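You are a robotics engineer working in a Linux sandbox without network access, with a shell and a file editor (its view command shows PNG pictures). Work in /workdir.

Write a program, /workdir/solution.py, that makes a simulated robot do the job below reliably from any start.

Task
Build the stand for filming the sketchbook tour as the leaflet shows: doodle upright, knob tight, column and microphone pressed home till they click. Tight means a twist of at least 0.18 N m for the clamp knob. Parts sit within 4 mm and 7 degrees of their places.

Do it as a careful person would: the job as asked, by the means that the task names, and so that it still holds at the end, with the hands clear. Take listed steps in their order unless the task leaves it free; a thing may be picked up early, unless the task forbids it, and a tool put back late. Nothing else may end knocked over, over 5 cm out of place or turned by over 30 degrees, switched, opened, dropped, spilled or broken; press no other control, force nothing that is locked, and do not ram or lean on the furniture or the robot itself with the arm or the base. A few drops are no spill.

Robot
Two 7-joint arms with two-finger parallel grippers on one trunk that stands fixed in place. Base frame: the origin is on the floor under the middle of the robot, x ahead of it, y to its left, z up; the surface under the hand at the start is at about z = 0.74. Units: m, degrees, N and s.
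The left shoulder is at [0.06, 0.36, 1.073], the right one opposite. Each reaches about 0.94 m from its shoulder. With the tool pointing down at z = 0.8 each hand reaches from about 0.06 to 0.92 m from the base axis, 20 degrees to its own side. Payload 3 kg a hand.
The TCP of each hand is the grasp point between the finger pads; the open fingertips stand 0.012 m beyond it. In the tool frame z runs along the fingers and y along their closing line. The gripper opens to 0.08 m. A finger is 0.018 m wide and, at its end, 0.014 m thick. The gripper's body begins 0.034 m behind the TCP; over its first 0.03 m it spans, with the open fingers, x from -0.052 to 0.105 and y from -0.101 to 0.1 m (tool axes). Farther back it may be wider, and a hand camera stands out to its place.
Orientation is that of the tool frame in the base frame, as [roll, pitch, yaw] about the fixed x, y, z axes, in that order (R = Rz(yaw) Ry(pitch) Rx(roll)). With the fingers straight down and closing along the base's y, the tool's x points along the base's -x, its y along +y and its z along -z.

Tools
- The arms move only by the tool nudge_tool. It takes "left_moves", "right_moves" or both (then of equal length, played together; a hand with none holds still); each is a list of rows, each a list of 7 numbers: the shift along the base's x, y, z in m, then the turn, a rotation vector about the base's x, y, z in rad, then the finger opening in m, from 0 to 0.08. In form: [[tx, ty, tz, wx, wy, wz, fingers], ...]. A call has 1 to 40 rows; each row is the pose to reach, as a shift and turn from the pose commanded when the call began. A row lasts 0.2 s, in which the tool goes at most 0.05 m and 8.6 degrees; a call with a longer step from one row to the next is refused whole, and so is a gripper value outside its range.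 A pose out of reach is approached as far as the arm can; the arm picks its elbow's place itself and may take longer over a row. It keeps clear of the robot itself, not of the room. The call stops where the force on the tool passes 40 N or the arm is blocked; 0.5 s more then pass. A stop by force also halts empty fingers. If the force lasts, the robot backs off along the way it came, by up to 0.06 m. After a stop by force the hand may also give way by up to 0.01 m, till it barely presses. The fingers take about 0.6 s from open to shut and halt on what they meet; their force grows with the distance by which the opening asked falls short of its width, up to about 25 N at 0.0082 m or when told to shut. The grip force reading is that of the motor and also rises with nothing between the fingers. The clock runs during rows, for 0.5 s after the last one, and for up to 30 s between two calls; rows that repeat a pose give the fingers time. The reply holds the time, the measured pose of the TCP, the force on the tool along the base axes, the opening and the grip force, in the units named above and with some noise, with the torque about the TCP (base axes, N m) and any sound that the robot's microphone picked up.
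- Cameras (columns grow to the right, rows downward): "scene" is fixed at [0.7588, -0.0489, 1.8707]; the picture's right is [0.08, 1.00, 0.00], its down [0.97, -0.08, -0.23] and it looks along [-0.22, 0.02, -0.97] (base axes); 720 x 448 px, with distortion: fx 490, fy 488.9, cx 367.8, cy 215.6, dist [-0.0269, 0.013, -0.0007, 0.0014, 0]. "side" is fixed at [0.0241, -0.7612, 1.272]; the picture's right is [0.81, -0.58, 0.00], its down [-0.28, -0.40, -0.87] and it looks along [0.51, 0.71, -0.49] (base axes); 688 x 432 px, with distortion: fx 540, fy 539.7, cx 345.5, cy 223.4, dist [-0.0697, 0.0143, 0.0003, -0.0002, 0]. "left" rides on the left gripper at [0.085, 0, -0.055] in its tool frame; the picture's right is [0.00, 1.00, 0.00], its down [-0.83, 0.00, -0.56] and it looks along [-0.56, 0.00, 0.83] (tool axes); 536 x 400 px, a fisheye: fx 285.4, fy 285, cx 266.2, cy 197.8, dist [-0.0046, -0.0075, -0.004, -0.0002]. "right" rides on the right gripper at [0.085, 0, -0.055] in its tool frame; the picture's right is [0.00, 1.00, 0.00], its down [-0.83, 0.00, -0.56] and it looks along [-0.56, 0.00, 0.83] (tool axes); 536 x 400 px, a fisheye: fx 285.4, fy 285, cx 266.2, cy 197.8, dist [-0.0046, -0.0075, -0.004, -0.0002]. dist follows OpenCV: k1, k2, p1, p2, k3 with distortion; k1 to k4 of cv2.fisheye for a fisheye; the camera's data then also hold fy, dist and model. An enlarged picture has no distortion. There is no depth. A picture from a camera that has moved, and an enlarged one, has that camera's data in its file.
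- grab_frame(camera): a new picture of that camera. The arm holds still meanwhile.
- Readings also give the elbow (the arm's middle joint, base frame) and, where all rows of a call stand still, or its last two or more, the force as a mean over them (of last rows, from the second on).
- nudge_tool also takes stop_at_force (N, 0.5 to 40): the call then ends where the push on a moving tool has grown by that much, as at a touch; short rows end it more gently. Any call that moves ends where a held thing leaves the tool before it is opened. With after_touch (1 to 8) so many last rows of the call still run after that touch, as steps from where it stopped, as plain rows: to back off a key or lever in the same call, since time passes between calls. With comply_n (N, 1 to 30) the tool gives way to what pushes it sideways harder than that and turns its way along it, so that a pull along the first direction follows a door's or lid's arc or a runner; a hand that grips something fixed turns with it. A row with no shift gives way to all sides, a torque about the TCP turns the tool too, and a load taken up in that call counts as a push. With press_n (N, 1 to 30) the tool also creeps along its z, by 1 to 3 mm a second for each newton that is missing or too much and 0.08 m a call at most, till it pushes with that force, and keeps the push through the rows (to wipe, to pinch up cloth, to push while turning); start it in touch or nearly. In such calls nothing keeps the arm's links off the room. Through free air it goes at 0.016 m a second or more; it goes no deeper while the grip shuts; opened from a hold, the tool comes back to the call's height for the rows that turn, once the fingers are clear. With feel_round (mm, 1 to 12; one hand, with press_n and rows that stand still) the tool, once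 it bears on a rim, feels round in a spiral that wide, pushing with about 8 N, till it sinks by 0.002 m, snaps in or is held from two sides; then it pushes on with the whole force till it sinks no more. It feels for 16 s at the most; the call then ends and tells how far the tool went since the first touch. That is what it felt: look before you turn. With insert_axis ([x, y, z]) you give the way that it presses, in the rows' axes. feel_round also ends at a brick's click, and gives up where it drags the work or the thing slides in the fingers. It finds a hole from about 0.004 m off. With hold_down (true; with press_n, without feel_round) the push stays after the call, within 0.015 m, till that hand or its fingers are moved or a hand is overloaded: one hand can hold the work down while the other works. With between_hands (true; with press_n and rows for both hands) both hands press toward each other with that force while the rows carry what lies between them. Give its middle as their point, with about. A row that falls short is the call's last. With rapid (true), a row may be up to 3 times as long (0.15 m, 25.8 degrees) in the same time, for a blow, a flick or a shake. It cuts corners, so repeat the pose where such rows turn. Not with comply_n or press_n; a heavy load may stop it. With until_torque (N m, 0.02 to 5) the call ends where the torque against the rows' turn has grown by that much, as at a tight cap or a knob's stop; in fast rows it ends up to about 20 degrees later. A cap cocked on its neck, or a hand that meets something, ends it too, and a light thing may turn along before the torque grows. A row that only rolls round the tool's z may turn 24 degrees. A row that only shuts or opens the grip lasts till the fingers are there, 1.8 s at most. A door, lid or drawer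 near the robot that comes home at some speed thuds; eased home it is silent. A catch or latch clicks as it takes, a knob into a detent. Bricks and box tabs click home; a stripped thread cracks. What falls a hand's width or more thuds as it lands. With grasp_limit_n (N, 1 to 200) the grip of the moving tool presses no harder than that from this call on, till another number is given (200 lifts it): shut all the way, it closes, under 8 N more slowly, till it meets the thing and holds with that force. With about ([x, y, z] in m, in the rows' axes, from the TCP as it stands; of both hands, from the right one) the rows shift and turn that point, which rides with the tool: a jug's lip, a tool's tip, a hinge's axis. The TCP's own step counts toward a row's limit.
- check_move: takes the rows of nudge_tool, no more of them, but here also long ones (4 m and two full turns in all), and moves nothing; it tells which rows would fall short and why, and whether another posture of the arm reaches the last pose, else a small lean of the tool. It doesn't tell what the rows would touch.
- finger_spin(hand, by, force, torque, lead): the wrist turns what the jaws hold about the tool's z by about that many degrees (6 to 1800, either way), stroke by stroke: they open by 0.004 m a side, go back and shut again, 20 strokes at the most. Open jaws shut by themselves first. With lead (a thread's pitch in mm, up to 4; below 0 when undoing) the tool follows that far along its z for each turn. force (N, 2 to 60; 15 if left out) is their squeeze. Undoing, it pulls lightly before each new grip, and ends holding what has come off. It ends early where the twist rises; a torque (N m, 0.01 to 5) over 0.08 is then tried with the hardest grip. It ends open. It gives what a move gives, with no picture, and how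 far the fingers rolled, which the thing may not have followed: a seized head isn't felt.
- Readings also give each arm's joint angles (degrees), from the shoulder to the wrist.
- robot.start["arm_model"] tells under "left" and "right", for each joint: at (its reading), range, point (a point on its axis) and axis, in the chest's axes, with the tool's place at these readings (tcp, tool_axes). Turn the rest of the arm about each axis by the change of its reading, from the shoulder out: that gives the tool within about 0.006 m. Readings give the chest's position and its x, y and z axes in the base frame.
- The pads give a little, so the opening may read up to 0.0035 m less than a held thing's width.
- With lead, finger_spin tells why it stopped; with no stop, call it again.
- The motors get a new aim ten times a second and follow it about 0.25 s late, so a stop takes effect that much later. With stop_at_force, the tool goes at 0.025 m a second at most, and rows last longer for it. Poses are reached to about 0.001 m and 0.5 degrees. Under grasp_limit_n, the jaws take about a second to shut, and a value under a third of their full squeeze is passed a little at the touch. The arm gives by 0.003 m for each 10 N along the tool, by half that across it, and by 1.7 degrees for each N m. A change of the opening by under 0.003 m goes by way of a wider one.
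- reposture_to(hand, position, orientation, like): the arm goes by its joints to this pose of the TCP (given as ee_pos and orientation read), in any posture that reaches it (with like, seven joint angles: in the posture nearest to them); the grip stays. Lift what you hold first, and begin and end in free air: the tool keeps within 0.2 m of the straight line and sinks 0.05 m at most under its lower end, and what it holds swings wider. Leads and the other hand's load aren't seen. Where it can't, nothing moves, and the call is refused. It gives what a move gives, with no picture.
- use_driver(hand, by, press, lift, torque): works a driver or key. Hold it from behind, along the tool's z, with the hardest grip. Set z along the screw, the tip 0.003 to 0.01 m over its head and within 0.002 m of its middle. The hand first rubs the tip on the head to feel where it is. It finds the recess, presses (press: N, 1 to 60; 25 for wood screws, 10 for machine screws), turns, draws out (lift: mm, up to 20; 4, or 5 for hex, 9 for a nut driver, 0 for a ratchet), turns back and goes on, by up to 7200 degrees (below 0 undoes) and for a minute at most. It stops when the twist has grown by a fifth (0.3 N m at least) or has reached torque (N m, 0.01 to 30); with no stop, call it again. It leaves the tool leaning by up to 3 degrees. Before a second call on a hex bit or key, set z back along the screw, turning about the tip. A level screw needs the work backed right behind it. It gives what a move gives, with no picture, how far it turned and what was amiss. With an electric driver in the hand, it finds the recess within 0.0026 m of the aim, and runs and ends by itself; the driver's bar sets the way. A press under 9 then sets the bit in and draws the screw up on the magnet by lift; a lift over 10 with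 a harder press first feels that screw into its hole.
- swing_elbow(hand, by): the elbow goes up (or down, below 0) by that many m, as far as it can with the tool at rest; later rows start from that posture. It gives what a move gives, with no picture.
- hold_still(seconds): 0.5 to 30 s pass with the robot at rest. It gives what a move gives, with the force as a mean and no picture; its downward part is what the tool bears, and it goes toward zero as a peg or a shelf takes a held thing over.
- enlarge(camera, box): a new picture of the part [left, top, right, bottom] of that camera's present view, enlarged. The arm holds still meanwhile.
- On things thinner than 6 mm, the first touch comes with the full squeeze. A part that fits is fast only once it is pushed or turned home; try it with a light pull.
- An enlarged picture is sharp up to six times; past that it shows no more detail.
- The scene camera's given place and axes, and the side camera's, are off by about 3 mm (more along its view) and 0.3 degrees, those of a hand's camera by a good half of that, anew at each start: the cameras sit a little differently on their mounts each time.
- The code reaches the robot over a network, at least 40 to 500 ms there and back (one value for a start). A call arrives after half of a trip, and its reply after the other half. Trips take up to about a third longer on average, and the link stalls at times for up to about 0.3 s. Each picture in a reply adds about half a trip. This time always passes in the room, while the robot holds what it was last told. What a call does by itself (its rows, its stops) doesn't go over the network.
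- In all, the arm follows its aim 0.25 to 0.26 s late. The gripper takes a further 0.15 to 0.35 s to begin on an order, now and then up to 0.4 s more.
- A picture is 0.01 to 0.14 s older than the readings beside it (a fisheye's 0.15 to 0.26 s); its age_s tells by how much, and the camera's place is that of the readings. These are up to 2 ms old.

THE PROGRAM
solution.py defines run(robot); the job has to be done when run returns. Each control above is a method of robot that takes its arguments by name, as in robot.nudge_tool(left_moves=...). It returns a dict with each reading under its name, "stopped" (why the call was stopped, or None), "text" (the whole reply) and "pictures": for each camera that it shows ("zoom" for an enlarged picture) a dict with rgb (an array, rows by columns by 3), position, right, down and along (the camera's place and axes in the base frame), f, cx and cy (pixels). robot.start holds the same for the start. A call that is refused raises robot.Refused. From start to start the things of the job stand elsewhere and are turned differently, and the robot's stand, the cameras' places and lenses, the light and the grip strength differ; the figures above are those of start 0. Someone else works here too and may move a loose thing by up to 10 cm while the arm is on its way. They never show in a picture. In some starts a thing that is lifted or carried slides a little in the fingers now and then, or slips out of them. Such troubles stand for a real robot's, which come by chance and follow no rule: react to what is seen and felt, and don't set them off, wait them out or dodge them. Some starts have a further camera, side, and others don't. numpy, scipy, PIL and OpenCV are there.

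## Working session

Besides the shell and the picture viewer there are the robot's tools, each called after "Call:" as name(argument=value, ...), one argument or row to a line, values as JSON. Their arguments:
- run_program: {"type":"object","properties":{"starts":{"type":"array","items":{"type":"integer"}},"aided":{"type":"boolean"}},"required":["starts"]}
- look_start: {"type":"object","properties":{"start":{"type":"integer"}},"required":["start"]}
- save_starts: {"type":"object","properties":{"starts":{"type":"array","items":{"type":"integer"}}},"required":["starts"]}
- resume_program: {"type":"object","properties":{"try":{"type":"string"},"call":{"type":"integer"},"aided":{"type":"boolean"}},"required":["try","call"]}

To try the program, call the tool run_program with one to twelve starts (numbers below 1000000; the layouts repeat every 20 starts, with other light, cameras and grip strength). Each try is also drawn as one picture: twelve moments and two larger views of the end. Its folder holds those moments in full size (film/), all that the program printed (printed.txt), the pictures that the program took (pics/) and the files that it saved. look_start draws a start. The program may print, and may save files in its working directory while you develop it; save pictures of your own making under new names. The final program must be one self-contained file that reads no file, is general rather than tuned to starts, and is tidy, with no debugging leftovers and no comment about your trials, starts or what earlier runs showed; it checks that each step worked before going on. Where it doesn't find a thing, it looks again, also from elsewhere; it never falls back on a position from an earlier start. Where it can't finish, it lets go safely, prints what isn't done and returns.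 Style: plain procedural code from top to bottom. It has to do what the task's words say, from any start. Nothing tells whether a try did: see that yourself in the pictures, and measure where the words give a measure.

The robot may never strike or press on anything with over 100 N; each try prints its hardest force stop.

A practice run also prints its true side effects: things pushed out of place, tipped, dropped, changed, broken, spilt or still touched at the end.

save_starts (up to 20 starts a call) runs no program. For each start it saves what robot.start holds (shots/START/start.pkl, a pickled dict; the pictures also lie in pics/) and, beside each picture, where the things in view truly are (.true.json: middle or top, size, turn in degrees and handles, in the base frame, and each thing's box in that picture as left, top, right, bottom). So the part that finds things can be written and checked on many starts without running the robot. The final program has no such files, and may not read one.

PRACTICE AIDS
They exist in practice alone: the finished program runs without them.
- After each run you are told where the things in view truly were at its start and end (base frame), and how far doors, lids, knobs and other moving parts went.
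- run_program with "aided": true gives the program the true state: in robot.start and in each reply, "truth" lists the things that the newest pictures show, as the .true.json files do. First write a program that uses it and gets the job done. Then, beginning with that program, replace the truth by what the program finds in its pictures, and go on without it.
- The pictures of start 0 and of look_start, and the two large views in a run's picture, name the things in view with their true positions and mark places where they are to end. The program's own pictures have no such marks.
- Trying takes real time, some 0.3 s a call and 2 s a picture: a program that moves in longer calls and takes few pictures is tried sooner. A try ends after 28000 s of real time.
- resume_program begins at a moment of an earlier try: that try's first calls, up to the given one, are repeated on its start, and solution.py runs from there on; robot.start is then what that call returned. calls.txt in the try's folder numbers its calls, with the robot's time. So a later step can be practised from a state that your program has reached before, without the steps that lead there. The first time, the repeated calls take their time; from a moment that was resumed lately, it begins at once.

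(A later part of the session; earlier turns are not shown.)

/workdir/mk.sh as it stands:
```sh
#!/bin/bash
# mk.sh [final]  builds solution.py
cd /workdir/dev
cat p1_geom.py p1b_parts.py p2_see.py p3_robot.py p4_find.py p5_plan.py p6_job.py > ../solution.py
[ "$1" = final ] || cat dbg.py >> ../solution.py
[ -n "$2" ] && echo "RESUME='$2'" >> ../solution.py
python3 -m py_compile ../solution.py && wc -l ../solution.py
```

```bash
cd /workdir && cat dev/p1b_parts.py | sed -n 28,113p; ./mk.sh dev /workdir/runs/030_start88/state_416_arm.pkl
```

```text
    """The fingers and the palm as they hide things from the hand's camera, in the tool frame."""
    half = opening / MM / 2
    levels = [(11.5, 10, 27, -38), (11.5, 10, 27, -23), (9.5, 7, 15.5, -5.1), (9.5, 0, 15.5, -5), (9.5, 0, 15.5, 11.5)]
    fingers = [tapered('black', [(-x, x, side * (half + inner), side * (half + outer), z)
                                 for x, inner, outer, z in levels]) for side in (1, -1)]
    return build_model(fingers + [block('grey', 21, 100, -90, -36)], 20)


# Every part has its origin on its underside, and the axes that it has in the finished stand:
# z up, x from the book toward the column.
BOARD = [block('board', 140, 130, 0, 6), block('board', 140, 2, 6, 10, y=128), block('board', 140, 2, 6, 10, y=-128)]
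SOLIDS = {
    'base': [block('black', 100, 100, 0, 13.7, r=2), block('blue', 98, 98, 13.7, 14.3),
             square('black', [(0, 14.3), (19, 14.3), (19, 43.6), (10.3, 43.6), (8.8, 41.2), (8.8, 14.4)], 70.7),
             solid('black', [(35.1, 18.2, 0, 14.3), (35.1, 18.2, 0, 21.6), (34.6, 17.5, 0, 21.6), (32.5, 15.3, 0, 18.5),
                             (32.5, 15.3, 0, 14.3)], 55.2, -62.1),
             pin(14.3, 22, -30, 51.4), pin(14.3, 22, -30, -51.4)],
    'battery': [pillow('green', 32, 15, 0, 20, 2.7)],
    'rest': [block('wood', 29.1, 59.3, 0, 9, r=4), block('wood', 22.2, 34.9, 9, 17.2),
             *[turned('hole', [(3.7, 9), (3.7, 9.1), (0, 9.1)], 0, y) for y in (51.5, -51.5)],
             *brackets('wood', 29.2, 41.9, 3.8, 12, 9, 20.2)],
    'book': [block('purple', 24.5, 37, 0, 2.2, r=3), block('page', 22.5, 31.1, 2.2, 6.5)],
    'column': [square('steel', [(0, 0), (6.5, 0), (8, 2.6), (8, 26.3), (12.8, 26.3), (12.8, 30.2), (7.6, 30.2),
                                (7.6, 161.3), (5.6, 167.6), (0, 167.6)]),
               turned('steel', [(2.9, 167.6), (2.9, 177), (1.4, 179.3), (0, 179.3)])],
    'long spacer': [sleeve('grey', 60)],
    'ring light': [sleeve('black', 22), block('black', 19, 7.8, 0, 11.3, -32),
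                   turned('white', [(34, 2.9), (50.1, 2.9), (50.1, 11.3), (34, 11.3), (34, 2.9)], -99.8)],
    'short spacer': [sleeve('orange', 35)],
    'arm': [sleeve('black', 22), block('black', 31, 10.8, 0, 10, -44), pin(10, 16.8, -48, 0),
            solid('black', [(12.4, 12.4, 12.4, 0), (25, 33.1, 2, 0), (25, 33.1, 2, 4.4), (12.4, 12.4, 12.4, 4.4),
                            (12.4, 12.4, 12.4, 0)], -100.3),
            *brackets('black', 24.6, 32.6, 2.4, 12.3, 4.4, 10, -100.3)],
    'knob': [turned('red', [(3.3, 6), (3.3, 0), (12, 0), (12, 6)]), fluted('red', [(3.4, 6), (16, 6), (16, 18), (3.4, 18), (3.4, 6)])],
    'microphone': [turned('black', [(0, 0), (8, 0), (8, 9), (7.8, 9), (7.9, 20.2)]),
                   turned('yellow', [(0, 20.2), (8.8, 20.2), (10.5, 23.2), (10.5, 34.6), (9.7, 37.3), (7.7, 39.6),
                                     (4.6, 41.3), (0, 42)])],
    'camera': [turned('black', [(0, 0), (11.4, 0), (11.4, 10.4)]), pillow('teal', 20.1, 28, 10.4, 36.5, 4.3),
               block('black', 15.1, 22, 36.5, 36.7)],
    'left board': BOARD + [block('board', 16, 5, 6, 15, 110, 45), block('board', 16, 5, 6, 15, 110, -45),
                           block('board', 22, 12, 6, 14, -85, -75),
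                           turned('board', [(19, 6), (19, 18), (12, 18), (12, 6)], 19, -70)],
    'right board': BOARD + [block('board', 15, 22, 6, 14, -100.5, -72)],
    'leaflet': [leaning_sheet('paper', 210, -95, 57, 265)],
}

# Ranges of log(red / green), log(blue / green) and log brightness, where the table top has TABLE_COLOUR.
TABLE_COLOUR = np.array([135.0, 138.0, 125.0])
COLOURS = {
    'black': [(-0.10, 0.10), (-0.15, 0.05), (2.6, 4.2)],
    'blue': [(-0.36, -0.16), (0.02, 0.15), (4.1, 5.2)],
    'board': [(0.04, 0.16), (-0.34, -0.16), (4.5, 5.4)],
    'green': [(-1.20, -0.42), (-0.95, -0.38), (3.3, 4.9)],
    'grey': [(-0.06, 0.05), (-0.11, 0.03), (3.4, 4.85)],
    'hole': [(-0.20, 0.80), (-0.70, 0.05), (2.6, 4.3)],
    'orange': [(0.42, 1.00), (-0.95, -0.33), (3.2, 5.1)],
    'page': [(-0.28, 0.08), (-0.18, 0.14), (4.5, 5.6)],
    'paper': [(-0.04, 0.04), (-0.09, 0.00), (4.9, 5.6)],
    'purple': [(0.08, 0.35), (0.08, 0.50), (3.0, 4.5)],
    'red': [(0.70, 1.60), (-0.22, 0.03), (3.3, 5.0)],
    'steel': [(-0.04, 0.15), (-0.33, 0.03), (4.2, 5.7)],
    'teal': [(-0.90, -0.28), (-0.22, -0.02), (3.4, 4.9)],
    'white': [(-0.03, 0.03), (-0.09, 0.01), (4.9, 5.7)],
    'wood': [(0.11, 0.28), (-0.50, -0.26), (3.9, 5.2)],
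    'yellow': [(0.08, 0.38), (-1.70, -0.80), (3.8, 5.3)],
}
SHADES = {'black': -1, 'blue': 1, 'white': 1, 'page': 1}
MODELS = {name: build_model(solids, 3.0 if 'board' in name else 5.0 if name == 'leaflet' else 1.5)
          for name, solids in SOLIDS.items()}
LEAFLET_PROP = build_model([leaning_sheet('paper', 200, 95, 50, 230)], 10.0)
MODELS['leaflet']['shell'] = np.concatenate([MODELS['leaflet']['shell'], LEAFLET_PROP['shell']])

# Coarse models to search with. Of the leaflet only the lower part may be in the picture.
SKETCHES = {name: [build_model(solids, 1.8 + 60 * MODELS[name]['radius'])] for name, solids in SOLIDS.items()}
SKETCHES['leaflet'].append(build_model([leaning_sheet('paper', 210, -95, -38, 100)], 12.0))

# Turn about z (degrees) after which a thing looks the same; 0 for round ones.
PERIOD = {'base': 360, 'battery': 180, 'rest': 180, 'book': 180, 'column': 90, 'long spacer': 90, 'ring light': 360,
          'short spacer': 90, 'arm': 360, 'knob': 40, 'microphone': 0, 'camera': 180, 'left board': 360,
          'right board': 360, 'leaflet': 360}

# The turns (degrees) in which a part can rest other than upright.
TUMBLES = {'battery': [(90, 0, 0)], 'rest': [(180, 0, 0)], 'book': [(180, 0, 0)], 'column': [(90, 0, 0)],
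           'long spacer': [(90, 0, 0)], 'ring light': [(179.9, 0, 6.5)], 'short spacer': [(90, 0, 0)],
           'arm': [(179.8, 0, 8.6)], 'knob': [(90, 0, 0), (180, 0, 0)], 'microphone': [(84, 0, 0)],
           'camera': [(32, 0, 0), (0, 51, 0), (90, 0, 0), (0, 90, 0), (180, 0, 0)]}
2465 ../solution.py
```

Call:
resume_program(
  try="030_start88",
  call=416,
  aided=true,
)

```text
start 88: the program ran to its end; ended at 1423 s after 242 calls; force stops 0; side effects: none; picture: runs/032_start88/film.png
truly, at the start (base frame, m): long spacer middle [0.339, -0.386, 0.77], turned -171.0 degrees; ring light middle [0.429, 0.361, 0.757], turned -64.0 degrees; short spacer middle [0.454, -0.39, 0.758], turned 131.0 degrees; camera arm middle [0.551, -0.205, 0.757], turned -17.0 degrees; small camera middle [0.341, -0.043, 0.758], turned 158.0 degrees; battery pack middle [0.352, 0.042, 0.75], turned 164.0 degrees; book rest middle [0.383, -0.174, 0.756], turned 69.0 degrees; open doodle book middle [0.36, -0.295, 0.758], turned -90.0 degrees; square column middle [0.55, 0.308, 0.763], turned -110.0 degrees; clamp knob middle [0.741, -0.22, 0.749], turned -30.0 degrees; microphone middle [0.583, -0.341, 0.767], turned -95.0 degrees; filming stand leaflet middle [0.732, 0.04, 0.873], turned -89.0 degrees; filming stand base middle [0.51, 0.05, 0.762], turned -90.0 degrees; stand parts board middle [0.46, -0.225, 0.747], turned -90.0 degrees; stand parts board middle [0.44, 0.301, 0.749], turned -90.0 degrees; yellow t-shirt middle [0.661, -0.528, 0.777], its own corners (two of the hem, then the upper outer ends) [[0.58, -0.484, 0.742], [0.748, -0.459, 0.752], [0.726, -0.514, 0.741], [0.626, -0.529, 0.741]], the middle of its top edge [0.748, -0.589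, 0.746], 19% lying open
truly, at the end (base frame, m): long spacer middle [0.58, 0.05, 0.818], turned -90.0 degrees; ring light middle [0.511, 0.05, 0.859], turned -90.0 degrees; short spacer middle [0.58, 0.05, 0.888], turned 180.0 degrees; camera arm middle [0.525, 0.05, 0.916], turned -90.0 degrees; small camera middle [0.481, 0.05, 0.917], turned -90.0 degrees; battery pack middle [0.566, -0.011, 0.766], turned -90.0 degrees; book rest middle [0.48, 0.051, 0.766], turned 90.0 degrees; open doodle book middle [0.48, 0.051, 0.776], turned -90.0 degrees; square column middle [0.58, 0.05, 0.847], turned -90.0 degrees; clamp knob middle [0.58, 0.05, 0.936], turned 168.0 degrees; microphone middle [0.532, 0.05, 0.936], turned -54.0 degrees
Setback: the fingers did not close on the arm
The stand is built.
```

```bash
cd /workdir && ./mk.sh final && cp solution.py /tmp/solution_033.py && grep -nE "open\(|pickle|import os|truth|RESUME|SPOIL|log\(" solution.py; head -30 solution.py; python3 -m pyflakes solution.py 2>/dev/null | head
```

```text
2353 ../solution.py
253:# Ranges of log(red / green), log(blue / green) and log brightness, where the table top has TABLE_COLOUR.
389:        level = cv2.GaussianBlur(np.log(view['rgb'] + 30), (0, 0), blur)
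455:    level = np.log(rgb + 15)
from contextlib import suppress
from functools import lru_cache
from itertools import islice, product
from types import SimpleNamespace

import cv2
import numpy as np
from scipy.spatial import ConvexHull, cKDTree
from scipy.spatial.transform import Rotation

MM = 0.001
UP = np.array([0.0, 0.0, 1.0])
AROUND = np.vstack([np.eye(3), -np.eye(3)])


# ---------------------------------------------------------------- poses

def pose(place=(0, 0, 0), turn=(0, 0, 0)):
    """4x4 pose from a place (m) and a rotation vector (degrees)."""
    T = np.eye(4)
    T[:3, :3] = Rotation.from_rotvec(np.radians(turn)).as_matrix()
    T[:3, 3] = place
    return T


def inverse(T):
    out = np.eye(4)
    out[:3, :3] = T[:3, :3].T
    out[:3, 3] = -T[:3, :3].T @ T[:3, 3]
    return out
```

Call:
run_program(
  starts=[108,109,110,111,112,113,114,115],
  aided=false,
)

```text
start 108: the program ran to its end; ended at 1035 s after 439 calls; force stops 0; side effects: none; picture: runs/033_start108/film.png
truly, at the start (base frame, m): long spacer middle [0.339, -0.386, 0.77], turned -171.0 degrees; ring light middle [0.429, 0.361, 0.757], turned -64.0 degrees; short spacer middle [0.454, -0.39, 0.758], turned 131.0 degrees; camera arm middle [0.551, -0.205, 0.757], turned -17.0 degrees; small camera middle [0.341, -0.043, 0.758], turned 158.0 degrees; battery pack middle [0.352, 0.042, 0.75], turned 164.0 degrees; book rest middle [0.383, -0.174, 0.756], turned 69.0 degrees; open doodle book middle [0.36, -0.295, 0.758], turned -90.0 degrees; square column middle [0.55, 0.308, 0.763], turned -110.0 degrees; clamp knob middle [0.741, -0.22, 0.749], turned -30.0 degrees; microphone middle [0.583, -0.341, 0.767], turned -95.0 degrees; filming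 stand base middle [0.51, 0.05, 0.762], turned -90.0 degrees; yellow t-shirt middle [0.661, -0.528, 0.777], its own corners (two of the hem, then the upper outer ends) [[0.58, -0.484, 0.742], [0.748, -0.459, 0.752], [0.726, -0.514, 0.741], [0.626, -0.529, 0.741]], the middle of its top edge [0.748, -0.589, 0.746], 19% lying open; filming stand leaflet middle [0.732, 0.04, 0.873], turned -89.0 degrees; stand parts board middle [0.44, 0.301, 0.749], turned -90.0 degrees; stand parts board middle [0.46, -0.225, 0.747], turned -90.0 degrees
truly, at the end (base frame, m): long spacer middle [0.58, 0.051, 0.818], turned -90.0 degrees; ring light middle [0.511, 0.05, 0.859], turned -90.0 degrees; short spacer middle [0.58, 0.051, 0.888], turned 180.0 degrees; camera arm middle [0.525, 0.05, 0.916], turned -90.0 degrees; small camera middle [0.481, 0.05, 0.917], turned -90.0 degrees; battery pack middle [0.565, -0.012, 0.766], turned -90.0 degrees; book rest middle [0.48, 0.05, 0.766], turned 90.0 degrees; open doodle book middle [0.48, 0.049, 0.776], turned -90.0 degrees; square column middle [0.58, 0.05, 0.847], turned -90.0 degrees; clamp knob middle [0.58, 0.05, 0.936], turned 135.0 degrees; microphone middle [0.532, 0.05, 0.936], turned -60.0 degrees
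Setback: the fingers met something on their way to the rest
The stand is built.

start 109: the program ran to its end; ended at 1015 s after 439 calls; force stops 0; side effects: none; picture: runs/033_start109/film.png
truly, at the start (base frame, m): long spacer middle [0.485, -0.187, 0.776], turned 88.0 degrees; ring light middle [0.577, 0.275, 0.757], turned -91.0 degrees; short spacer middle [0.544, -0.219, 0.763], turned 49.0 degrees; camera arm middle [0.727, -0.322, 0.757], turned -94.0 degrees; small camera middle [0.504, 0.029, 0.758], turned -46.0 degrees; battery pack middle [0.48, 0.173, 0.759], turned -109.0 degrees; book rest middle [0.607, -0.258, 0.756], turned -91.0 degrees; open doodle book middle [0.511, -0.367, 0.758], turned -91.0 degrees; square column middle [0.722, 0.22, 0.763], turned -86.0 degrees; clamp knob middle [0.493, -0.084, 0.749], turned -166.0 degrees; microphone middle [0.437, -0.222, 0.761], turned -140.0 degrees; stand parts board middle [0.612, -0.298, 0.747], turned -91.0 degrees; stand parts board middle [0.612, 0.216, 0.749], turned -91.0 degrees; filming stand base middle [0.66, -0.05, 0.762], turned -90.0 degrees
truly, at the end (base frame, m): long spacer middle [0.73, -0.05, 0.818], turned -90.0 degrees; ring light middle [0.662, -0.049, 0.859], turned -91.0 degrees; short spacer middle [0.73, -0.05, 0.887], turned 89.0 degrees; camera arm middle [0.675, -0.049, 0.916], turned -91.0 degrees; small camera middle [0.631, -0.049, 0.917], turned -90.0 degrees; battery pack middle [0.715, -0.112, 0.766], turned 90.0 degrees; book rest middle [0.631, -0.049, 0.766], turned -90.0 degrees; open doodle book middle [0.631, -0.049, 0.776], turned -90.0 degrees; square column middle [0.73, -0.05, 0.847], turned -91.0 degrees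; clamp knob middle [0.73, -0.05, 0.936], turned 131.0 degrees; microphone middle [0.683, -0.049, 0.936], turned -134.0 degrees
Setback: the battery slipped out of the fingers
The stand is built.

start 110: the program ran to its end; ended at 999 s after 402 calls; force stops 0; side effects: none; picture: runs/033_start110/film.png
truly, at the start (base frame, m): long spacer middle [0.34, -0.311, 0.776], turned -22.0 degrees; ring light middle [0.332, 0.22, 0.757], turned 35.0 degrees; short spacer middle [0.387, -0.277, 0.763], turned 162.0 degrees; camera arm middle [0.602, -0.342, 0.757], turned -48.0 degrees; small camera middle [0.372, -0.029, 0.758], turned -97.0 degrees; battery pack middle [0.496, 0.162, 0.756], turned 153.0 degrees; book rest middle [0.444, -0.396, 0.756], turned 104.0 degrees; open doodle book middle [0.36, -0.445, 0.758], turned -90.0 degrees; square column middle [0.558, 0.162, 0.763], turned -104.0 degrees; clamp knob middle [0.347, -0.556, 0.749], turned -30.0 degrees; microphone middle [0.64, -0.093, 0.761], turned -137.0 degrees; stand parts board middle [0.448, 0.155, 0.749], turned -90.0 degrees; stand parts board middle [0.46, -0.375, 0.747], turned -90.0 degrees; filming stand base middle [0.51, -0.1, 0.762], turned -90.0 degrees; filming stand leaflet middle [0.794, -0.062, 0.873], turned -89.0 degrees; yellow t-shirt middle [0.661, -0.678, 0.777], its own corners (two of the hem, then the upper outer ends) [[0.58, -0.634, 0.742], [0.748, -0.609, 0.752], [0.726, -0.664, 0.741], [0.626, -0.679, 0.741]], the middle of its top edge [0.748, -0.739, 0.746], 19% lying open
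truly, at the end (base frame, m): long spacer middle [0.58, -0.1, 0.818], turned 0.0 degrees; ring light middle [0.511, -0.099, 0.859], turned -91.0 degrees; short spacer middle [0.58, -0.1, 0.888], turned 179.0 degrees; camera arm middle [0.525, -0.1, 0.916], turned -91.0 degrees; small camera middle [0.481, -0.099, 0.917], turned -90.0 degrees; battery pack middle [0.566, -0.161, 0.766], turned 90.0 degrees; book rest middle [0.481, -0.1, 0.766], turned 90.0 degrees; open doodle book middle [0.481, -0.1, 0.776], turned -90.0 degrees; square column middle [0.58, -0.1, 0.847], turned -90.0 degrees; clamp knob middle [0.58, -0.1, 0.936], turned -8.0 degrees; microphone middle [0.532, -0.1, 0.936], turned -80.0 degrees
Setback: the fingers met something on their way to the rest
The stand is built.

start 111: the program ran to its end; ended at 1277 s after 582 calls; force stops 0; side effects: rig short on the floor; picture: runs/033_start111/film.png
truly, at the start (base frame, m): long spacer middle [0.423, -0.199, 0.77], turned -102.0 degrees; ring light middle [0.503, 0.208, 0.757], turned -91.0 degrees; short spacer middle [0.593, -0.58, 0.758], turned -72.0 degrees; camera arm middle [0.696, -0.342, 0.757], turned 88.0 degrees; small camera middle [0.555, 0.079, 0.765], turned -91.0 degrees; battery pack middle [0.743, 0.09, 0.75], turned -44.0 degrees; book rest middle [0.564, -0.322, 0.756], turned 94.0 degrees; open doodle book middle [0.46, -0.445, 0.758], turned -90.0 degrees; square column middle [0.649, 0.154, 0.763], turned -118.0 degrees; clamp knob middle [0.807, -0.455, 0.749], turned 160.0 degrees; microphone middle [0.762, -0.195, 0.761], turned -117.0 degrees; filming stand base middle [0.61, -0.1, 0.762], turned -90.0 degrees; stand parts board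 middle [0.56, -0.375, 0.747], turned -90.0 degrees; filming stand leaflet middle [0.89, -0.1, 0.873], turned -90.0 degrees; stand parts board middle [0.539, 0.149, 0.749], turned -91.0 degrees
truly, at the end (base frame, m): long spacer middle [0.681, -0.1, 0.818], turned -90.0 degrees; ring light middle [0.612, -0.099, 0.857], turned -90.0 degrees; short spacer middle [-0.198, -0.737, 0.013], turned 141.0 degrees; camera arm middle [0.696, -0.342, 0.757], turned 88.0 degrees; small camera middle [0.555, 0.079, 0.765], turned -91.0 degrees; battery pack middle [0.665, -0.161, 0.766], turned -91.0 degrees; book rest middle [0.58, -0.099, 0.766], turned 89.0 degrees; open doodle book middle [0.581, -0.099, 0.776], turned -90.0 degrees; square column middle [0.68, -0.1, 0.847], turned -90.0 degrees; clamp knob middle [0.807, -0.455, 0.749], turned 160.0 degrees; microphone middle [0.52, -0.359, 0.767], turned -91.0 degrees
Setback: the rest slipped out of the fingers
Setback: the short spacer slipped out of the fingers
Setback: the short spacer is nowhere to be seen
Setback: the short spacer is nowhere to be seen
Giving up: the short spacer could not be fitted
Not fitted: short spacer, arm, knob, microphone, camera

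start 112: the program ran to its end; ended at 893 s after 419 calls; force stops 0; side effects: none; picture: runs/033_start112/film.png
truly, at the start (base frame, m): long spacer middle [0.678, -0.404, 0.77], turned -151.0 degrees; ring light middle [0.503, 0.386, 0.757], turned -79.0 degrees; short spacer middle [0.473, -0.015, 0.758], turned 77.0 degrees; camera arm middle [0.747, -0.191, 0.757], turned -142.0 degrees; small camera middle [0.548, 0.202, 0.764], turned -30.0 degrees; battery pack middle [0.802, 0.327, 0.75], turned -10.0 degrees; book rest middle [0.603, -0.165, 0.756], turned -89.0 degrees; open doodle book middle [0.51, -0.277, 0.758], turned -89.0 degrees; square column middle [0.719, 0.313, 0.763], turned -84.0 degrees; clamp knob middle [0.516, -0.189, 0.755], turned 82.0 degrees; microphone middle [0.815, -0.327, 0.761], turned 59.0 degrees; stand parts board middle [0.609, -0.205, 0.747], turned -89.0 degrees; stand parts board middle [0.609, 0.313, 0.749], turned -93.0 degrees; filming stand base middle [0.66, 0.05, 0.762], turned -90.0 degrees
truly, at the end (base frame, m): long spacer middle [0.73, 0.05, 0.818], turned 1.0 degrees; ring light middle [0.661, 0.05, 0.859], turned -90.0 degrees; short spacer middle [0.73, 0.05, 0.888], turned 90.0 degrees; camera arm middle [0.675, 0.05, 0.916], turned -90.0 degrees; small camera middle [0.631, 0.049, 0.917], turned 90.0 degrees; battery pack middle [0.715, -0.012, 0.766], turned 90.0 degrees; book rest middle [0.631, 0.051, 0.766], turned -90.0 degrees; open doodle book middle [0.631, 0.051, 0.776], turned -90.0 degrees; square column middle [0.73, 0.05, 0.847], turned -90.0 degrees; clamp knob middle [0.73, 0.05, 0.936], turned 87.0 degrees; microphone middle [0.682, 0.05, 0.936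], turned 88.0 degrees
Setback: the short spacer is no longer between the fingers
The stand is built.

start 113: the program ran to its end; ended at 774 s after 349 calls; force stops 0; side effects: none; picture: runs/033_start113/film.png
truly, at the start (base frame, m): long spacer middle [0.441, 0.068, 0.77], turned -30.0 degrees; ring light middle [0.499, 0.411, 0.757], turned -90.0 degrees; short spacer middle [0.543, -0.381, 0.758], turned -7.0 degrees; camera arm middle [0.733, -0.13, 0.751], turned 169.0 degrees; small camera middle [0.823, 0.42, 0.758], turned 33.0 degrees; battery pack middle [0.484, 0.263, 0.761], turned -55.0 degrees; book rest middle [0.718, -0.286, 0.75], turned 78.0 degrees; open doodle book middle [0.436, -0.221, 0.758], turned -91.0 degrees; square column middle [0.645, 0.36, 0.763], turned -102.0 degrees; clamp knob middle [0.518, -0.17, 0.755], turned -37.0 degrees; microphone middle [0.603, -0.065, 0.767], turned 69.0 degrees; stand parts board middle [0.537, -0.153, 0.747], turned -91.0 degrees; stand parts board middle [0.535, 0.353, 0.749], turned -90.0 degrees; filming stand base middle [0.61, 0.1, 0.762], turned -90.0 degrees; yellow t-shirt middle [0.761, -0.478, 0.777], its own corners (two of the hem, then the upper outer ends) [[0.68, -0.434, 0.742], [0.848, -0.409, 0.752], [0.826, -0.464, 0.741], [0.726, -0.479, 0.741]], the middle of its top edge [0.848, -0.539, 0.746], 19% lying open
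truly, at the end (base frame, m): long spacer middle [0.68, 0.1, 0.818], turned 0.0 degrees; ring light middle [0.611, 0.1, 0.859], turned -90.0 degrees; short spacer middle [0.68, 0.1, 0.888], turned 90.0 degrees; camera arm middle [0.625, 0.1, 0.916], turned -90.0 degrees; small camera middle [0.581, 0.1, 0.917], turned 90.0 degrees; battery pack middle [0.665, 0.039, 0.766], turned -90.0 degrees; book rest middle [0.58, 0.101, 0.766], turned 90.0 degrees; open doodle book middle [0.581, 0.101, 0.776], turned -90.0 degrees; square column middle [0.68, 0.1, 0.847], turned -90.0 degrees; clamp knob middle [0.68, 0.1, 0.936], turned 18.0 degrees; microphone middle [0.632, 0.1, 0.936], turned 93.0 degrees
The stand is built.

start 114: the program ran to its end; ended at 972 s after 362 calls; force stops 0; side effects: none; picture: runs/033_start114/film.png
truly, at the start (base frame, m): long spacer middle [0.34, -0.354, 0.77], turned 115.0 degrees; ring light middle [0.489, 0.282, 0.757], turned -87.0 degrees; short spacer middle [0.364, -0.155, 0.758], turned 119.0 degrees; camera arm middle [0.59, -0.349, 0.757], turned -179.0 degrees; small camera middle [0.344, 0.236, 0.758], turned -96.0 degrees; battery pack middle [0.408, 0.133, 0.76], turned 77.0 degrees; book rest middle [0.506, -0.309, 0.756], turned -91.0 degrees; open doodle book middle [0.41, -0.395, 0.758], turned -90.0 degrees; square column middle [0.638, 0.238, 0.763], turned -81.0 degrees; clamp knob middle [0.76, -0.368, 0.749], turned -34.0 degrees; microphone middle [0.702, -0.273, 0.761], turned 139.0 degrees; stand parts board middle [0.51, -0.325, 0.747], turned -90.0 degrees; filming stand base middle [0.56, -0.05, 0.762], turned -90.0 degrees; stand parts board middle [0.528, 0.226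, 0.749], turned -87.0 degrees; yellow t-shirt middle [0.711, -0.628, 0.777], its own corners (two of the hem, then the upper outer ends) [[0.63, -0.584, 0.742], [0.798, -0.559, 0.752], [0.776, -0.614, 0.741], [0.676, -0.629, 0.741]], the middle of its top edge [0.798, -0.689, 0.746], 19% lying open
truly, at the end (base frame, m): long spacer middle [0.63, -0.05, 0.818], turned 180.0 degrees; ring light middle [0.561, -0.05, 0.859], turned -90.0 degrees; short spacer middle [0.63, -0.05, 0.887], turned 180.0 degrees; camera arm middle [0.574, -0.05, 0.916], turned -90.0 degrees; small camera middle [0.531, -0.05, 0.917], turned -90.0 degrees; battery pack middle [0.616, -0.111, 0.766], turned -90.0 degrees; book rest middle [0.53, -0.05, 0.766], turned -90.0 degrees; open doodle book middle [0.529, -0.05, 0.776], turned -90.0 degrees; square column middle [0.63, -0.05, 0.847], turned -90.0 degrees; clamp knob middle [0.63, -0.05, 0.936], turned -79.0 degrees; microphone middle [0.582, -0.05, 0.936], turned 164.0 degrees
The stand is built.

start 115: the program ran to its end; ended at 862 s after 351 calls; force stops 0; side effects: none; picture: runs/033_start115/film.png
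truly, at the start (base frame, m): long spacer middle [0.519, -0.07, 0.776], turned 107.0 degrees; ring light middle [0.529, 0.422, 0.757], turned -92.0 degrees; short spacer middle [0.579, -0.337, 0.758], turned 40.0 degrees; camera arm middle [0.644, -0.218, 0.757], turned -118.0 degrees; small camera middle [0.452, 0.158, 0.758], turned -134.0 degrees; battery pack middle [0.467, 0.332, 0.76], turned -55.0 degrees; book rest middle [0.417, 0.039, 0.75], turned -94.0 degrees; open doodle book middle [0.46, -0.245, 0.758], turned -90.0 degrees; square column middle [0.674, 0.367, 0.763], turned -93.0 degrees; clamp knob middle [0.521, -0.234, 0.755], turned 115.0 degrees; microphone middle [0.858, -0.149, 0.761], turned 162.0 degrees; stand parts board middle [0.56, -0.175, 0.747], turned -90.0 degrees; stand parts board middle [0.564, 0.363, 0.749], turned -92.0 degrees; filming stand base middle [0.61, 0.1, 0.762], turned -90.0 degrees; filming stand leaflet middle [0.857, 0.206, 0.873], turned -93.0 degrees; yellow t-shirt middle [0.761, -0.478, 0.777], its own corners (two of the hem, then the upper outer ends) [[0.68, -0.434, 0.742], [0.848, -0.409, 0.752], [0.826, -0.464, 0.741], [0.726, -0.479, 0.741]], the middle of its top edge [0.848, -0.539, 0.746], 19% lying open
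truly, at the end (base frame, m): long spacer middle [0.68, 0.1, 0.818], turned -180.0 degrees; ring light middle [0.612, 0.1, 0.859], turned -90.0 degrees; short spacer middle [0.681, 0.1, 0.887], turned 90.0 degrees; camera arm middle [0.625, 0.1, 0.916], turned -90.0 degrees; small camera middle [0.581, 0.1, 0.917], turned -90.0 degrees; battery pack middle [0.666, 0.038, 0.766], turned -90.0 degrees; book rest middle [0.58, 0.1, 0.766], turned -90.0 degrees; open doodle book middle [0.581, 0.101, 0.776], turned -90.0 degrees; square column middle [0.68, 0.1, 0.847], turned -90.0 degrees; clamp knob middle [0.68, 0.1, 0.936], turned 85.0 degrees; microphone middle [0.633, 0.1, 0.936], turned -161.0 degrees
The stand is built.
```

```bash
cd /workdir && cmp solution.py /tmp/solution_033.py && ls runs/033_start111 && cat runs/033_start111/printed.txt && grep -n "" runs/033_start111/calls.txt | sed -n '1,3p' | cut -c1-300; grep -niE "thud|left the|slip|leaves" runs/033_start111/calls.txt | cut -c1-400
```

```text
calls.txt
film
film.png
pics
printed.txt
solution.py
Setback: the rest slipped out of the fingers
Setback: the short spacer slipped out of the fingers
Setback: the short spacer is nowhere to be seen
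Setback: the short spacer is nowhere to be seen
Giving up: the short spacer could not be fitted
Not fitted: short spacer, arm, knob, microphone, camera
1:1 1.7 s nudge_tool
2:2 1.9 s check_move
3:3 6.4 s nudge_tool
```

View /workdir/runs/033_start111/film.png

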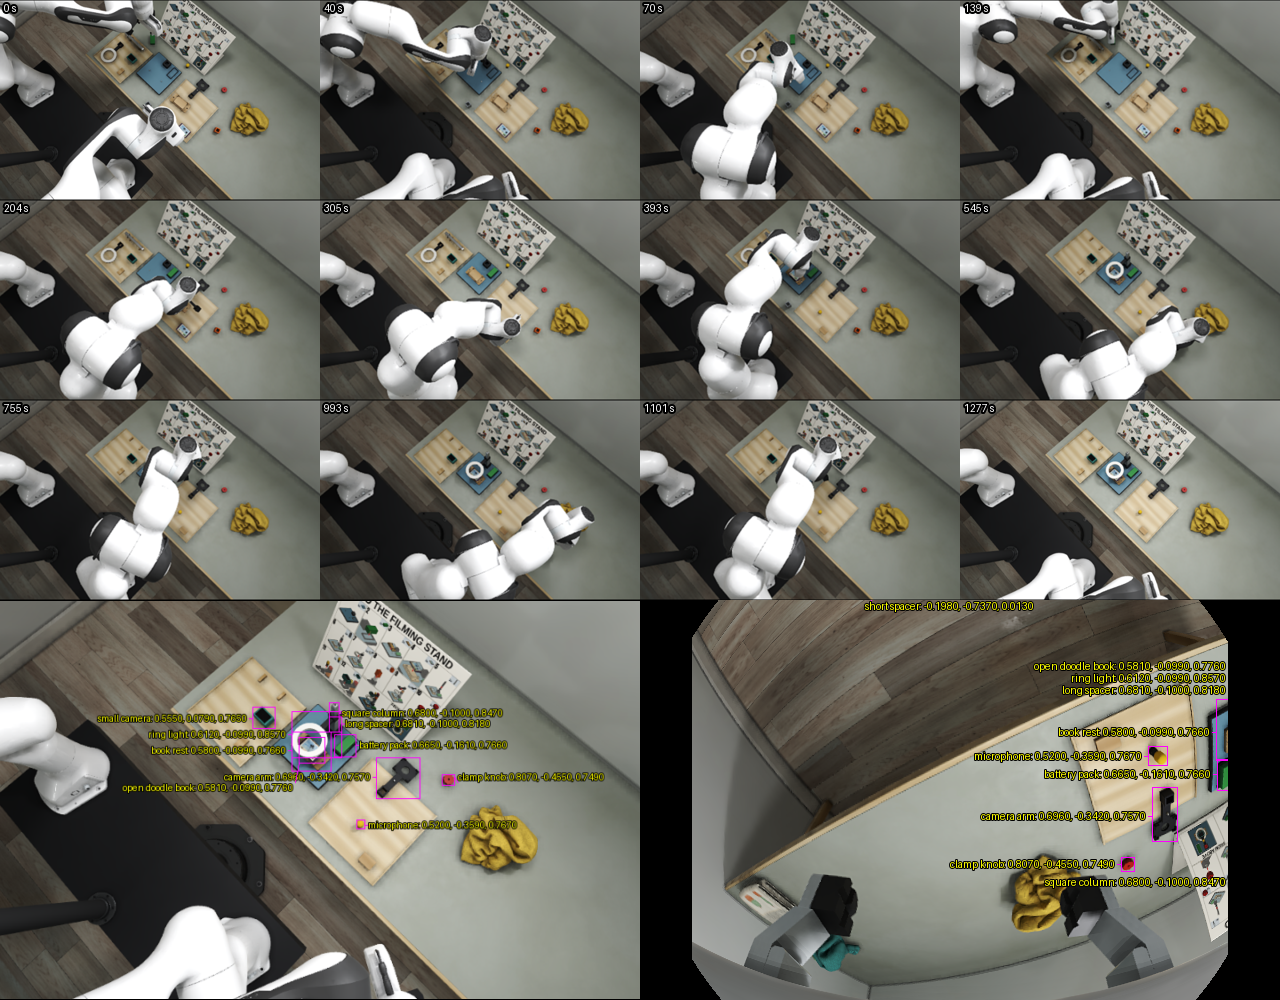

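```bash
cd /workdir && cat dev/p3_robot.py
```

```text
# ---------------------------------------------------------------- the arms

HANDS = {'left': 1, 'right': -1}
DOWN = np.diag([-1.0, 1.0, -1.0, 1.0])
WIDE = 0.08
HOVER = 0.075
LIFT = 0.03
# Middles of balls that make up the forearm, from the wrist: back toward the elbow, and to the side on which it bulges.
FOREARM = np.array([(0, 0), (70, 0), (140, 0), (210, 0), (280, 0), (0, 40), (0, 80), (60, 75), (120, 65), (180, 40)]) * MM


class Setback(Exception):
    """A step did not work out and has to be taken up again."""


class NoWay(Setback):
    """No clear way to a pose was found."""


def call(job, control, **arguments):
    try:
        reply = getattr(job.robot, control)(**arguments)
    except job.robot.Refused as refusal:
        raise Setback('the robot refused a call: %s' % refusal)
    job.readings.update(reply)
    job.sounds += ' %s' % reply.get('heard', '')
    return reply


def tool(job, hand):
    T = np.eye(4)
    T[:3, :3] = Rotation.from_euler('xyz', job.readings[hand + '_orientation'], degrees=True).as_matrix()
    T[:3, 3] = job.readings[hand + '_ee_pos']
    return T


def tool_pose(place, yaw, lean=(0, 0)):
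    """The tool pointing down, turned by a yaw and then leant by a level rotation vector (degrees)."""
    return pose(place, (lean[0], lean[1], 0)) @ pose(turn=(0, 0, yaw)) @ DOWN


def lean_of(T):
    return np.degrees(np.arccos(np.clip(-T[2, 2], -1, 1)))


def heading(hand, T):
    return np.degrees(np.arctan2(T[1, 3] - 0.36 * HANDS[hand], T[0, 3] - 0.06))


def unfold(hand, T):
    """Place, yaw and lean of a tool pose as six numbers, the yaw counted within the wrist's range."""
    lean = unit(np.cross(T[:3, 2], UP)) * lean_of(T)
    upright = pose(turn=-lean) @ T @ DOWN
    middle = heading(hand, T) - 45 * HANDS[hand]
    yaw = middle + (np.degrees(np.arctan2(upright[1, 0], upright[0, 0])) - middle + 180) % 360 - 180
    return np.array([*T[:3, 3], yaw, *lean[:2]])


def backed(T, by):
    return shifted(T, -by * T[:3, 2])


def joint_frames(arm, angles):
    """Points and axes of the joints and the pose of the tool at these joint angles (rad), in the base frame."""
    T, points, axes = arm['chest'], [], []
    for point, axis, turn in zip(arm['point'], arm['axis'], angles - arm['at']):
        points.append(T[:3, :3] @ point + T[:3, 3])
        axes.append(T[:3, :3] @ axis)
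        hinge = np.eye(4)
        hinge[:3, :3] = cv2.Rodrigues(axis * turn)[0]
        hinge[:3, 3] = point - hinge[:3, :3] @ point
        T = T @ hinge
    return np.array(points), np.array(axes), T @ arm['tool']


def joint_angles(job, hand):
    return np.radians(job.readings[hand + '_joint angles'])


def joint_step(arm, angles, T, limits, pull=0.0):
    """The joint angles after the least step toward a tool pose, and how far off the tool was before."""
    points, axes, now = joint_frames(arm, angles)
    error = np.concatenate([T[:3, 3] - now[:3, 3], 0.3 * turn_between(now, T)])
    slope, free = np.vstack([np.cross(axes, now[:3, 3] - points).T, 0.3 * axes.T]), np.ones(7, bool)
    for _ in range(2):
        slope, pull = slope * free, pull * free
        step = pull + slope.T @ np.linalg.solve(slope @ slope.T + 1e-4 * np.eye(6), error - slope @ pull)
        free = np.where(step < 0, angles > limits[0], angles < limits[1])
        if free.all():
            break
    return np.clip(angles + step / max(1, abs(step).max() / 0.5), *limits), np.linalg.norm(error)


def posture(job, hand, T):
    """Joint angles (rad) with the elbow up that come nearest to a tool pose, and whether they reach it with ease."""
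    arm = job.arms[hand]
    easy = np.radians([-HANDS[hand] * heading(hand, T), 20, 0, 100, 0, 60,
                       HANDS[hand] * (unfold(hand, T)[3] - heading(hand, T))])
    angles = easy
    for count in range(20):
        pull = (easy - angles) * [0.1, 0, 0.2, 0, 0.1, 0, 0] * (count < 6)
        angles, off = joint_step(arm, angles, T, arm['easy'], pull)
        if count > 6 and off < 0.5 * MM:
            return angles, abs(angles[2]) < np.radians(30)
    return angles, False


def read_arm(start, hand):
    model = start['arm_model'][hand]
    chest, end = pose(start['chest position']), pose(model['tcp'])
    chest[:3, :3], end[:3, :3] = np.transpose(start['chest axes']), np.transpose(model['tool_axes'])
    easy = np.transpose(model['range']) + [[8], [-8]]
    easy[0, 3] = 34
    return dict(chest=chest, tool=end, point=np.array(model['point']), axis=unit(np.array(model['axis'])),
                at=np.radians(model['at']), range=np.radians(model['range']).T, easy=np.radians(easy))


def between(hand, start, end, step, turn):
    """Tool poses from start to end, at most a step (m) and a turn (degrees) apart."""
    a, b = unfold(hand, start), unfold(hand, end)
    count = max(distance(start, end) / step, (abs(b[3] - a[3]) + 0.7 * np.linalg.norm(b[4:] - a[4:])) / turn,
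                np.linalg.norm(b[4:] - a[4:]) / turn)
    return [tool_pose(c[:3], c[3], c[4:]) for c in np.linspace(a, b, int(count) + 2)[1:]]


def along(hand, stops, step, turn):
    return [T for a, b in zip(stops, stops[1:]) for T in between(hand, a, b, step, turn)]


def rows_through(job, hand, poses):
    now, last, rows = tool(job, hand), np.zeros(3), []
    for T in poses:
        turn = turn_between(now, T)
        last = turn - 2 * np.pi * unit(turn) if np.linalg.norm(turn - last) > np.pi else turn
        rows.append([*map(float, T[:3, 3] - now[:3, 3]), *map(float, last), float(job.opening[hand])])
    return rows


def check_held(job):
    """Notes it if the held part has left the fingers."""
    held = job.held
    if held and job.readings[held.hand + '_opening'] < held.width - 7 * MM:
        job.held = None
        job.last_seen[held.name] = carry(tool(job, held.hand) @ held.grip, MODELS[held.name]['middle'])
        raise Setback('the %s slipped out of the fingers' % held.name)


def play(job, hand, poses, **options):
    """Takes the tool through poses, one for each row. Tells why it was stopped, if it was."""
    while poses:
        now = tool(job, hand)
        count = next((k for k, T in enumerate(poses) if k == 40 or degrees_between(now, T) > 165), len(poses))
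        reply = call(job, 'nudge_tool', **{hand + '_moves': rows_through(job, hand, poses[:count])}, **options)
        check_held(job)
        if reply['stopped']:
            return reply['stopped']
        poses = poses[count:]
    return None


def arrived(job, hand, end, shift, angle):
    return distance(tool(job, hand), end) < shift and degrees_between(tool(job, hand), end) < angle


def move(job, hand, *ends):
    """Moves through free air by way of some poses."""
    for way in (ends, ends[-1:]):
        poses = along(hand, [tool(job, hand), *way], 0.03 if job.held else 0.04, 7)
        stopped = play(job, hand, poses + poses[-1:] * 2)
        if stopped:
            raise Setback('the %s arm was stopped: %s' % (hand, stopped))
        if arrived(job, hand, ends[-1], 6 * MM, 2):
            return
    raise Setback('the %s arm fell short' % hand)


def feel(job, hand, end, force=6, step=4 * MM):
    """Moves finely until the tool is at a pose or touches something. Tells whether it touched."""
    poses = between(hand, tool(job, hand), end, step, 2)
    return play(job, hand, poses + poses[-1:], stop_at_force=force, comply_n=30) is not None


def settle(job, hand, end):
    """Goes to a pose close by as exactly as the arm can."""
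    for _ in range(3):
        if feel(job, hand, end):
            raise Setback('the %s hand met something' % hand)
        if arrived(job, hand, end, 0.6 * MM, 0.5):
            break


def set_fingers(job, hand, opening):
    job.opening[hand] = opening
    call(job, 'nudge_tool', **{hand + '_moves': rows_through(job, hand, [tool(job, hand)] * 3)})


# ---------------------------------------------------------------- keeping clear

def gripper_boxes(opening):
    """Middles and half sizes of boxes round the gripper, in the tool frame; those behind the fingers with room to spare."""
    half = opening / MM / 2
    spans = [(-25, 25, -105, 105, -50, -31), (-33, 33, -105, 105, -112, -50), (-55, -25, -19, 19, -85, -39),
             (72, 113, -19, 19, -86, -44), (52, 75, -10, 10, -92, -62), (30, 52, -10, 10, -102, -72),
             (-48, 48, -48, 48, -175, -105), (-92, -45, -36, 36, -160, -108)]
    for x, inner, outer, low, high in [(8.8, 0, 14.5, -5, 12.3), (10, 4, 20, -14, -5), (10.5, 7, 26, -34, -14)]:
        spans += [(-x, x, half + inner, half + outer, low, high), (-x, x, -half - outer, -half - inner, low, high)]
    spans = np.array(spans).reshape(-1, 3, 2) * MM
    return spans.mean(2), (spans[..., 1] - spans[..., 0]) / 2


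def box_gap(T, middles, halves, points, floor=-np.inf, far=25 * MM):
    """The least gap between boxes that ride on a pose and some points or a floor, up to a far one."""
    centres, extents = carry(T, middles), halves @ abs(T[:3, :3]).T
    low, high = (centres - extents).min(0), (centres + extents).max(0)
    gap = min(far, low[2] - floor)
    near = points[points[:, 2] > low[2] - far]
    near = carry(inverse(T), near[((near > low - far) & (near < high + far)).all(1)]).T
    if near.size:
        x, y, z = (abs(near[k] - middles[:, k, None]) - halves[:, k, None] for k in range(3))
        gap = min(gap, np.maximum(np.maximum(x, y), z).min())
    return gap


def hand_gap(job, T, opening, points):
    return box_gap(T, *gripper_boxes(opening), points, job.table)


def part_gap(job, name, T, points):
    return box_gap(T, MODELS[name]['middle'][None], MODELS[name]['half'][None], points, job.table)


def arm_gap(job, hand, angles, points):
    """The least gap between wrist or forearm and some points or the table."""
    joints, axes, T = joint_frames(job.arms[hand], angles)
    forearm = joints[5] + HANDS[hand] * FOREARM @ [axes[4], -axes[5]]
    balls = np.concatenate([forearm, np.linspace(backed(T, 0.207)[:3, 3], joints[5], 2, endpoint=False)])
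    near = points[points[:, 2] > balls[:, 2].min() - 0.09]
    return np.linalg.norm(near[:, None] - balls, axis=2).min(initial=balls[:, 2].min() - job.table) - 0.055


def arm_fits(job, hand, T, *clouds):
    """Whether the arm reaches a tool pose with ease and is clear of some clouds of points there."""
    angles, reached = posture(job, hand, T)
    return reached and all(arm_gap(job, hand, angles, points) > 22 * MM for points in clouds)


def arm_follows(job, hand, stops, points, with_ease):
    """Whether the arm stays clear of some points as the tool goes by way of some poses.

    With ease, it also must not run into the ends of its joints or turn its wrist over."""
    arm, angles = job.arms[hand], joint_angles(job, hand)
    room = min(15 * MM if with_ease else 7 * MM, arm_gap(job, hand, angles, points) - 2 * MM)
    for T in along(hand, [tool(job, hand), *stops], 0.04, 8):
        for _ in range(3):
            angles, off = joint_step(arm, angles, T, arm['range'])
        if arm_gap(job, hand, angles, points) < room or with_ease and off > 2 * MM:
            return False
    return not with_ease or abs(angles - posture(job, hand, stops[-1])[0])[4] < np.pi / 2


def obstacles(job, without=()):
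    clouds = [carry(T, MODELS[name]['shell']) for name, T in job.where.items() if name not in without]
    return np.concatenate(clouds + [job.clutter])


def way_gap(job, T, opening, points):
    gap = hand_gap(job, T, opening, points)
    return min(gap, part_gap(job, job.held.name, T @ job.held.grip, points)) if job.held else gap


def ways_out(T):
    """Poses close by, through which a tool pose can be left or come to."""
    steps = [(far * np.cos(angle), far * np.sin(angle), 0) for far in (0.04, 0.09) for angle in np.radians(range(0, 360, 45))]
    return [T, backed(T, 0.07)] + [shifted(backed(T, by), step) for by in (0, 0.04) for step in steps]


def low_routes(start, end):
    """Ways that stay low for their first part."""
    across, over = (end - start)[:3, 3] * [1, 1, 0], shifted(end, 0.03 * UP)
    for share, rise in product((0.5, 0.35), (0.015, 0.05, 0.085)):
        low = shifted(start, rise * UP)
        yield [low, shifted(low, share * across), shifted(over, 0.8 * (share - 1) * across), over, end]


def routes(job, hand, end, clear):
    """Ways to a tool pose, from straight to high, drawn in and upright. A part is not raised high near the table's edge."""
    start = tool(job, hand)
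    if job.held and end[2, 3] > start[2, 3] + 0.1 and (job.table_top @ (*start[:2, 3], 1)).max() > -0.13:
        yield from low_routes(start, end)
    yield [end]
    for open_above in (False, True):
        firsts, lasts = ([*islice((T for T in ways_out(stop) if not open_above or clear([stop, T, shifted(T, 0.16 * UP)])), 2)]
                         for stop in (start, end))
        for last, first in product(lasts, firsts):
            inward = [(0.45, 0.3 * HANDS[hand]) - T[:2, 3] for T in (first, last)]
            for pull, rise in sorted(product((0, 0.07, 0.15, 0.3), (0, 0.04, 0.08, 0.13, 0.2)), key=sum):
                height = max(first[2, 3], last[2, 3]) + rise
                high = [shifted(T, (*unit(way) * min(pull, np.linalg.norm(way)), height - T[2, 3]))
                        for T, way in zip((first, last), inward)]
                upright = [tool_pose(T[:3, 3], unfold(hand, T)[3]) for T in high]
                for over in [high] + [upright] * int(rise > 0.1 and max(map(lean_of, high)) > 20):
                    stops = [start, first, *over, last, end]
                    yield [b for a, b in zip(stops, stops[1:]) if not np.allclose(a, b)]


def travel(job, hand, end, then=()):
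    """Takes the hand, with what it holds, to a pose by a way that is clear and in reach.

    The arm also has to be clear at the poses to which it is then to go."""
    for other in HANDS:
        if other != hand:
            park(job, other)
    job.parked.discard(hand)
    go_round(job, hand, end, then)


def clear_routes(job, hand, end, then=()):
    """The routes to a pose that keep off all things: the roomy ones first, then the tight ones."""
    start, points = tool(job, hand), obstacles(job)
    opening = max(job.opening[hand], job.readings[hand + '_opening'])
    gaps = [(way_gap(job, T, opening, points) - MM, T) for T in (start, end)]
    for room, growth, with_ease in [(20 * MM, 0.25, True), (20 * MM, 0.25, False), (7 * MM, 0.05, False), (2 * MM, 0, False)]:
        def clear(stops):
            return all(way_gap(job, T, opening, points) >= min(room, *(gap + growth * distance(T, stop) for gap, stop in gaps))
                       for T in along(hand, stops, 0.015, 8))

        for route in routes(job, hand, end, clear):
            if clear([start] + route) and arm_follows(job, hand, [*route, *then], points, with_ease):
                yield route


def go_round(job, hand, end, then=()):
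    """Goes to a pose by a clear route. An arm that has wound itself up too far for that is unwound, high up."""
    for attempt in range(2):
        if attempt:
            unwind(job, hand)
        route = next((route for route in islice(clear_routes(job, hand, end, then), 12) if in_reach(job, hand, route)), None)
        if route:
            move(job, hand, *route)
            if arm_follows(job, hand, then, obstacles(job), False):
                return
    raise NoWay('there is no clear way for the %s arm' % hand)


def in_reach(job, hand, route):
    poses = along(hand, [tool(job, hand)] + route, 0.02, 10)
    poses = poses[::-1 - len(poses) // 20][::-1]
    reply = call(job, 'check_move', **{hand + '_moves': rows_through(job, hand, poses)})
    return 'fall short' not in reply['text']


def reset_posture(job, hand, end):
    """Goes to a pose by the joints, with the elbow up."""
    orientation = Rotation.from_matrix(end[:3, :3]).as_euler('xyz', degrees=True)
    call(job, 'reposture_to', hand=hand, position=end[:3, 3].tolist(), orientation=orientation.tolist(),
         like=np.degrees(posture(job, hand, end)[0]).tolist())
    check_held(job)


def stiff_wrist_route(job, hand, place):
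    """Tool poses on the way to a place that need no turn of the wrist's joints."""
    arm, angles, route = job.arms[hand], joint_angles(job, hand), []
    correction = tool(job, hand) @ inverse(joint_frames(arm, angles)[2])
    for _ in range(12):
        points, axes, T = joint_frames(arm, angles)
        slope = np.cross(axes, T[:3, 3] - points)[:4].T
        angles[:4] += np.linalg.pinv(slope, 0.05) @ (place - tool(job, hand)[:3, 3]) / 12
        route.append(correction @ joint_frames(arm, angles)[2])
    return route


def unwind(job, hand):
    """Takes the hand high over the table, if need be with a stiff wrist, and gives the arm its plain posture there."""
    high, start, points = tool_pose((0.45, 0.25 * HANDS[hand], 1.12), -45 * HANDS[hand]), tool(job, hand), obstacles(job)
    route = next((route for route in islice(clear_routes(job, hand, high), 6) if in_reach(job, hand, route)), [])
    room = min(10 * MM, way_gap(job, start, job.opening[hand], points) - MM)
    for aside in [(0, 0), (-0.1, 0), (0, 0.1 * HANDS[hand]), (0, -0.1 * HANDS[hand])]:
        stiff = stiff_wrist_route(job, hand, (*(start[:2, 3] + aside), 1.12))
        if not route and all(way_gap(job, T, job.opening[hand], points) > room for T in stiff):
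            route = stiff
    play(job, hand, along(hand, [start] + route, 0.02, 7), stop_at_force=10)
    if tool(job, hand)[2, 3] > 1.05:
        reset_posture(job, hand, high)


def parking(hand):
    return tool_pose((0.27, 0.62 * HANDS[hand], 1.1), 30 * HANDS[hand])


def park(job, hand):
    """Takes a hand out of the way of the other one, and leaves the arm in its plain posture."""
    if hand not in job.parked:
        end = parking(hand)
        go_round(job, hand, end)
        job.parked.add(hand)
        off = np.degrees(joint_angles(job, hand) - posture(job, hand, end)[0])
        if abs(off).max() > 45 or off[2] > 12:
            reset_posture(job, hand, end)
```

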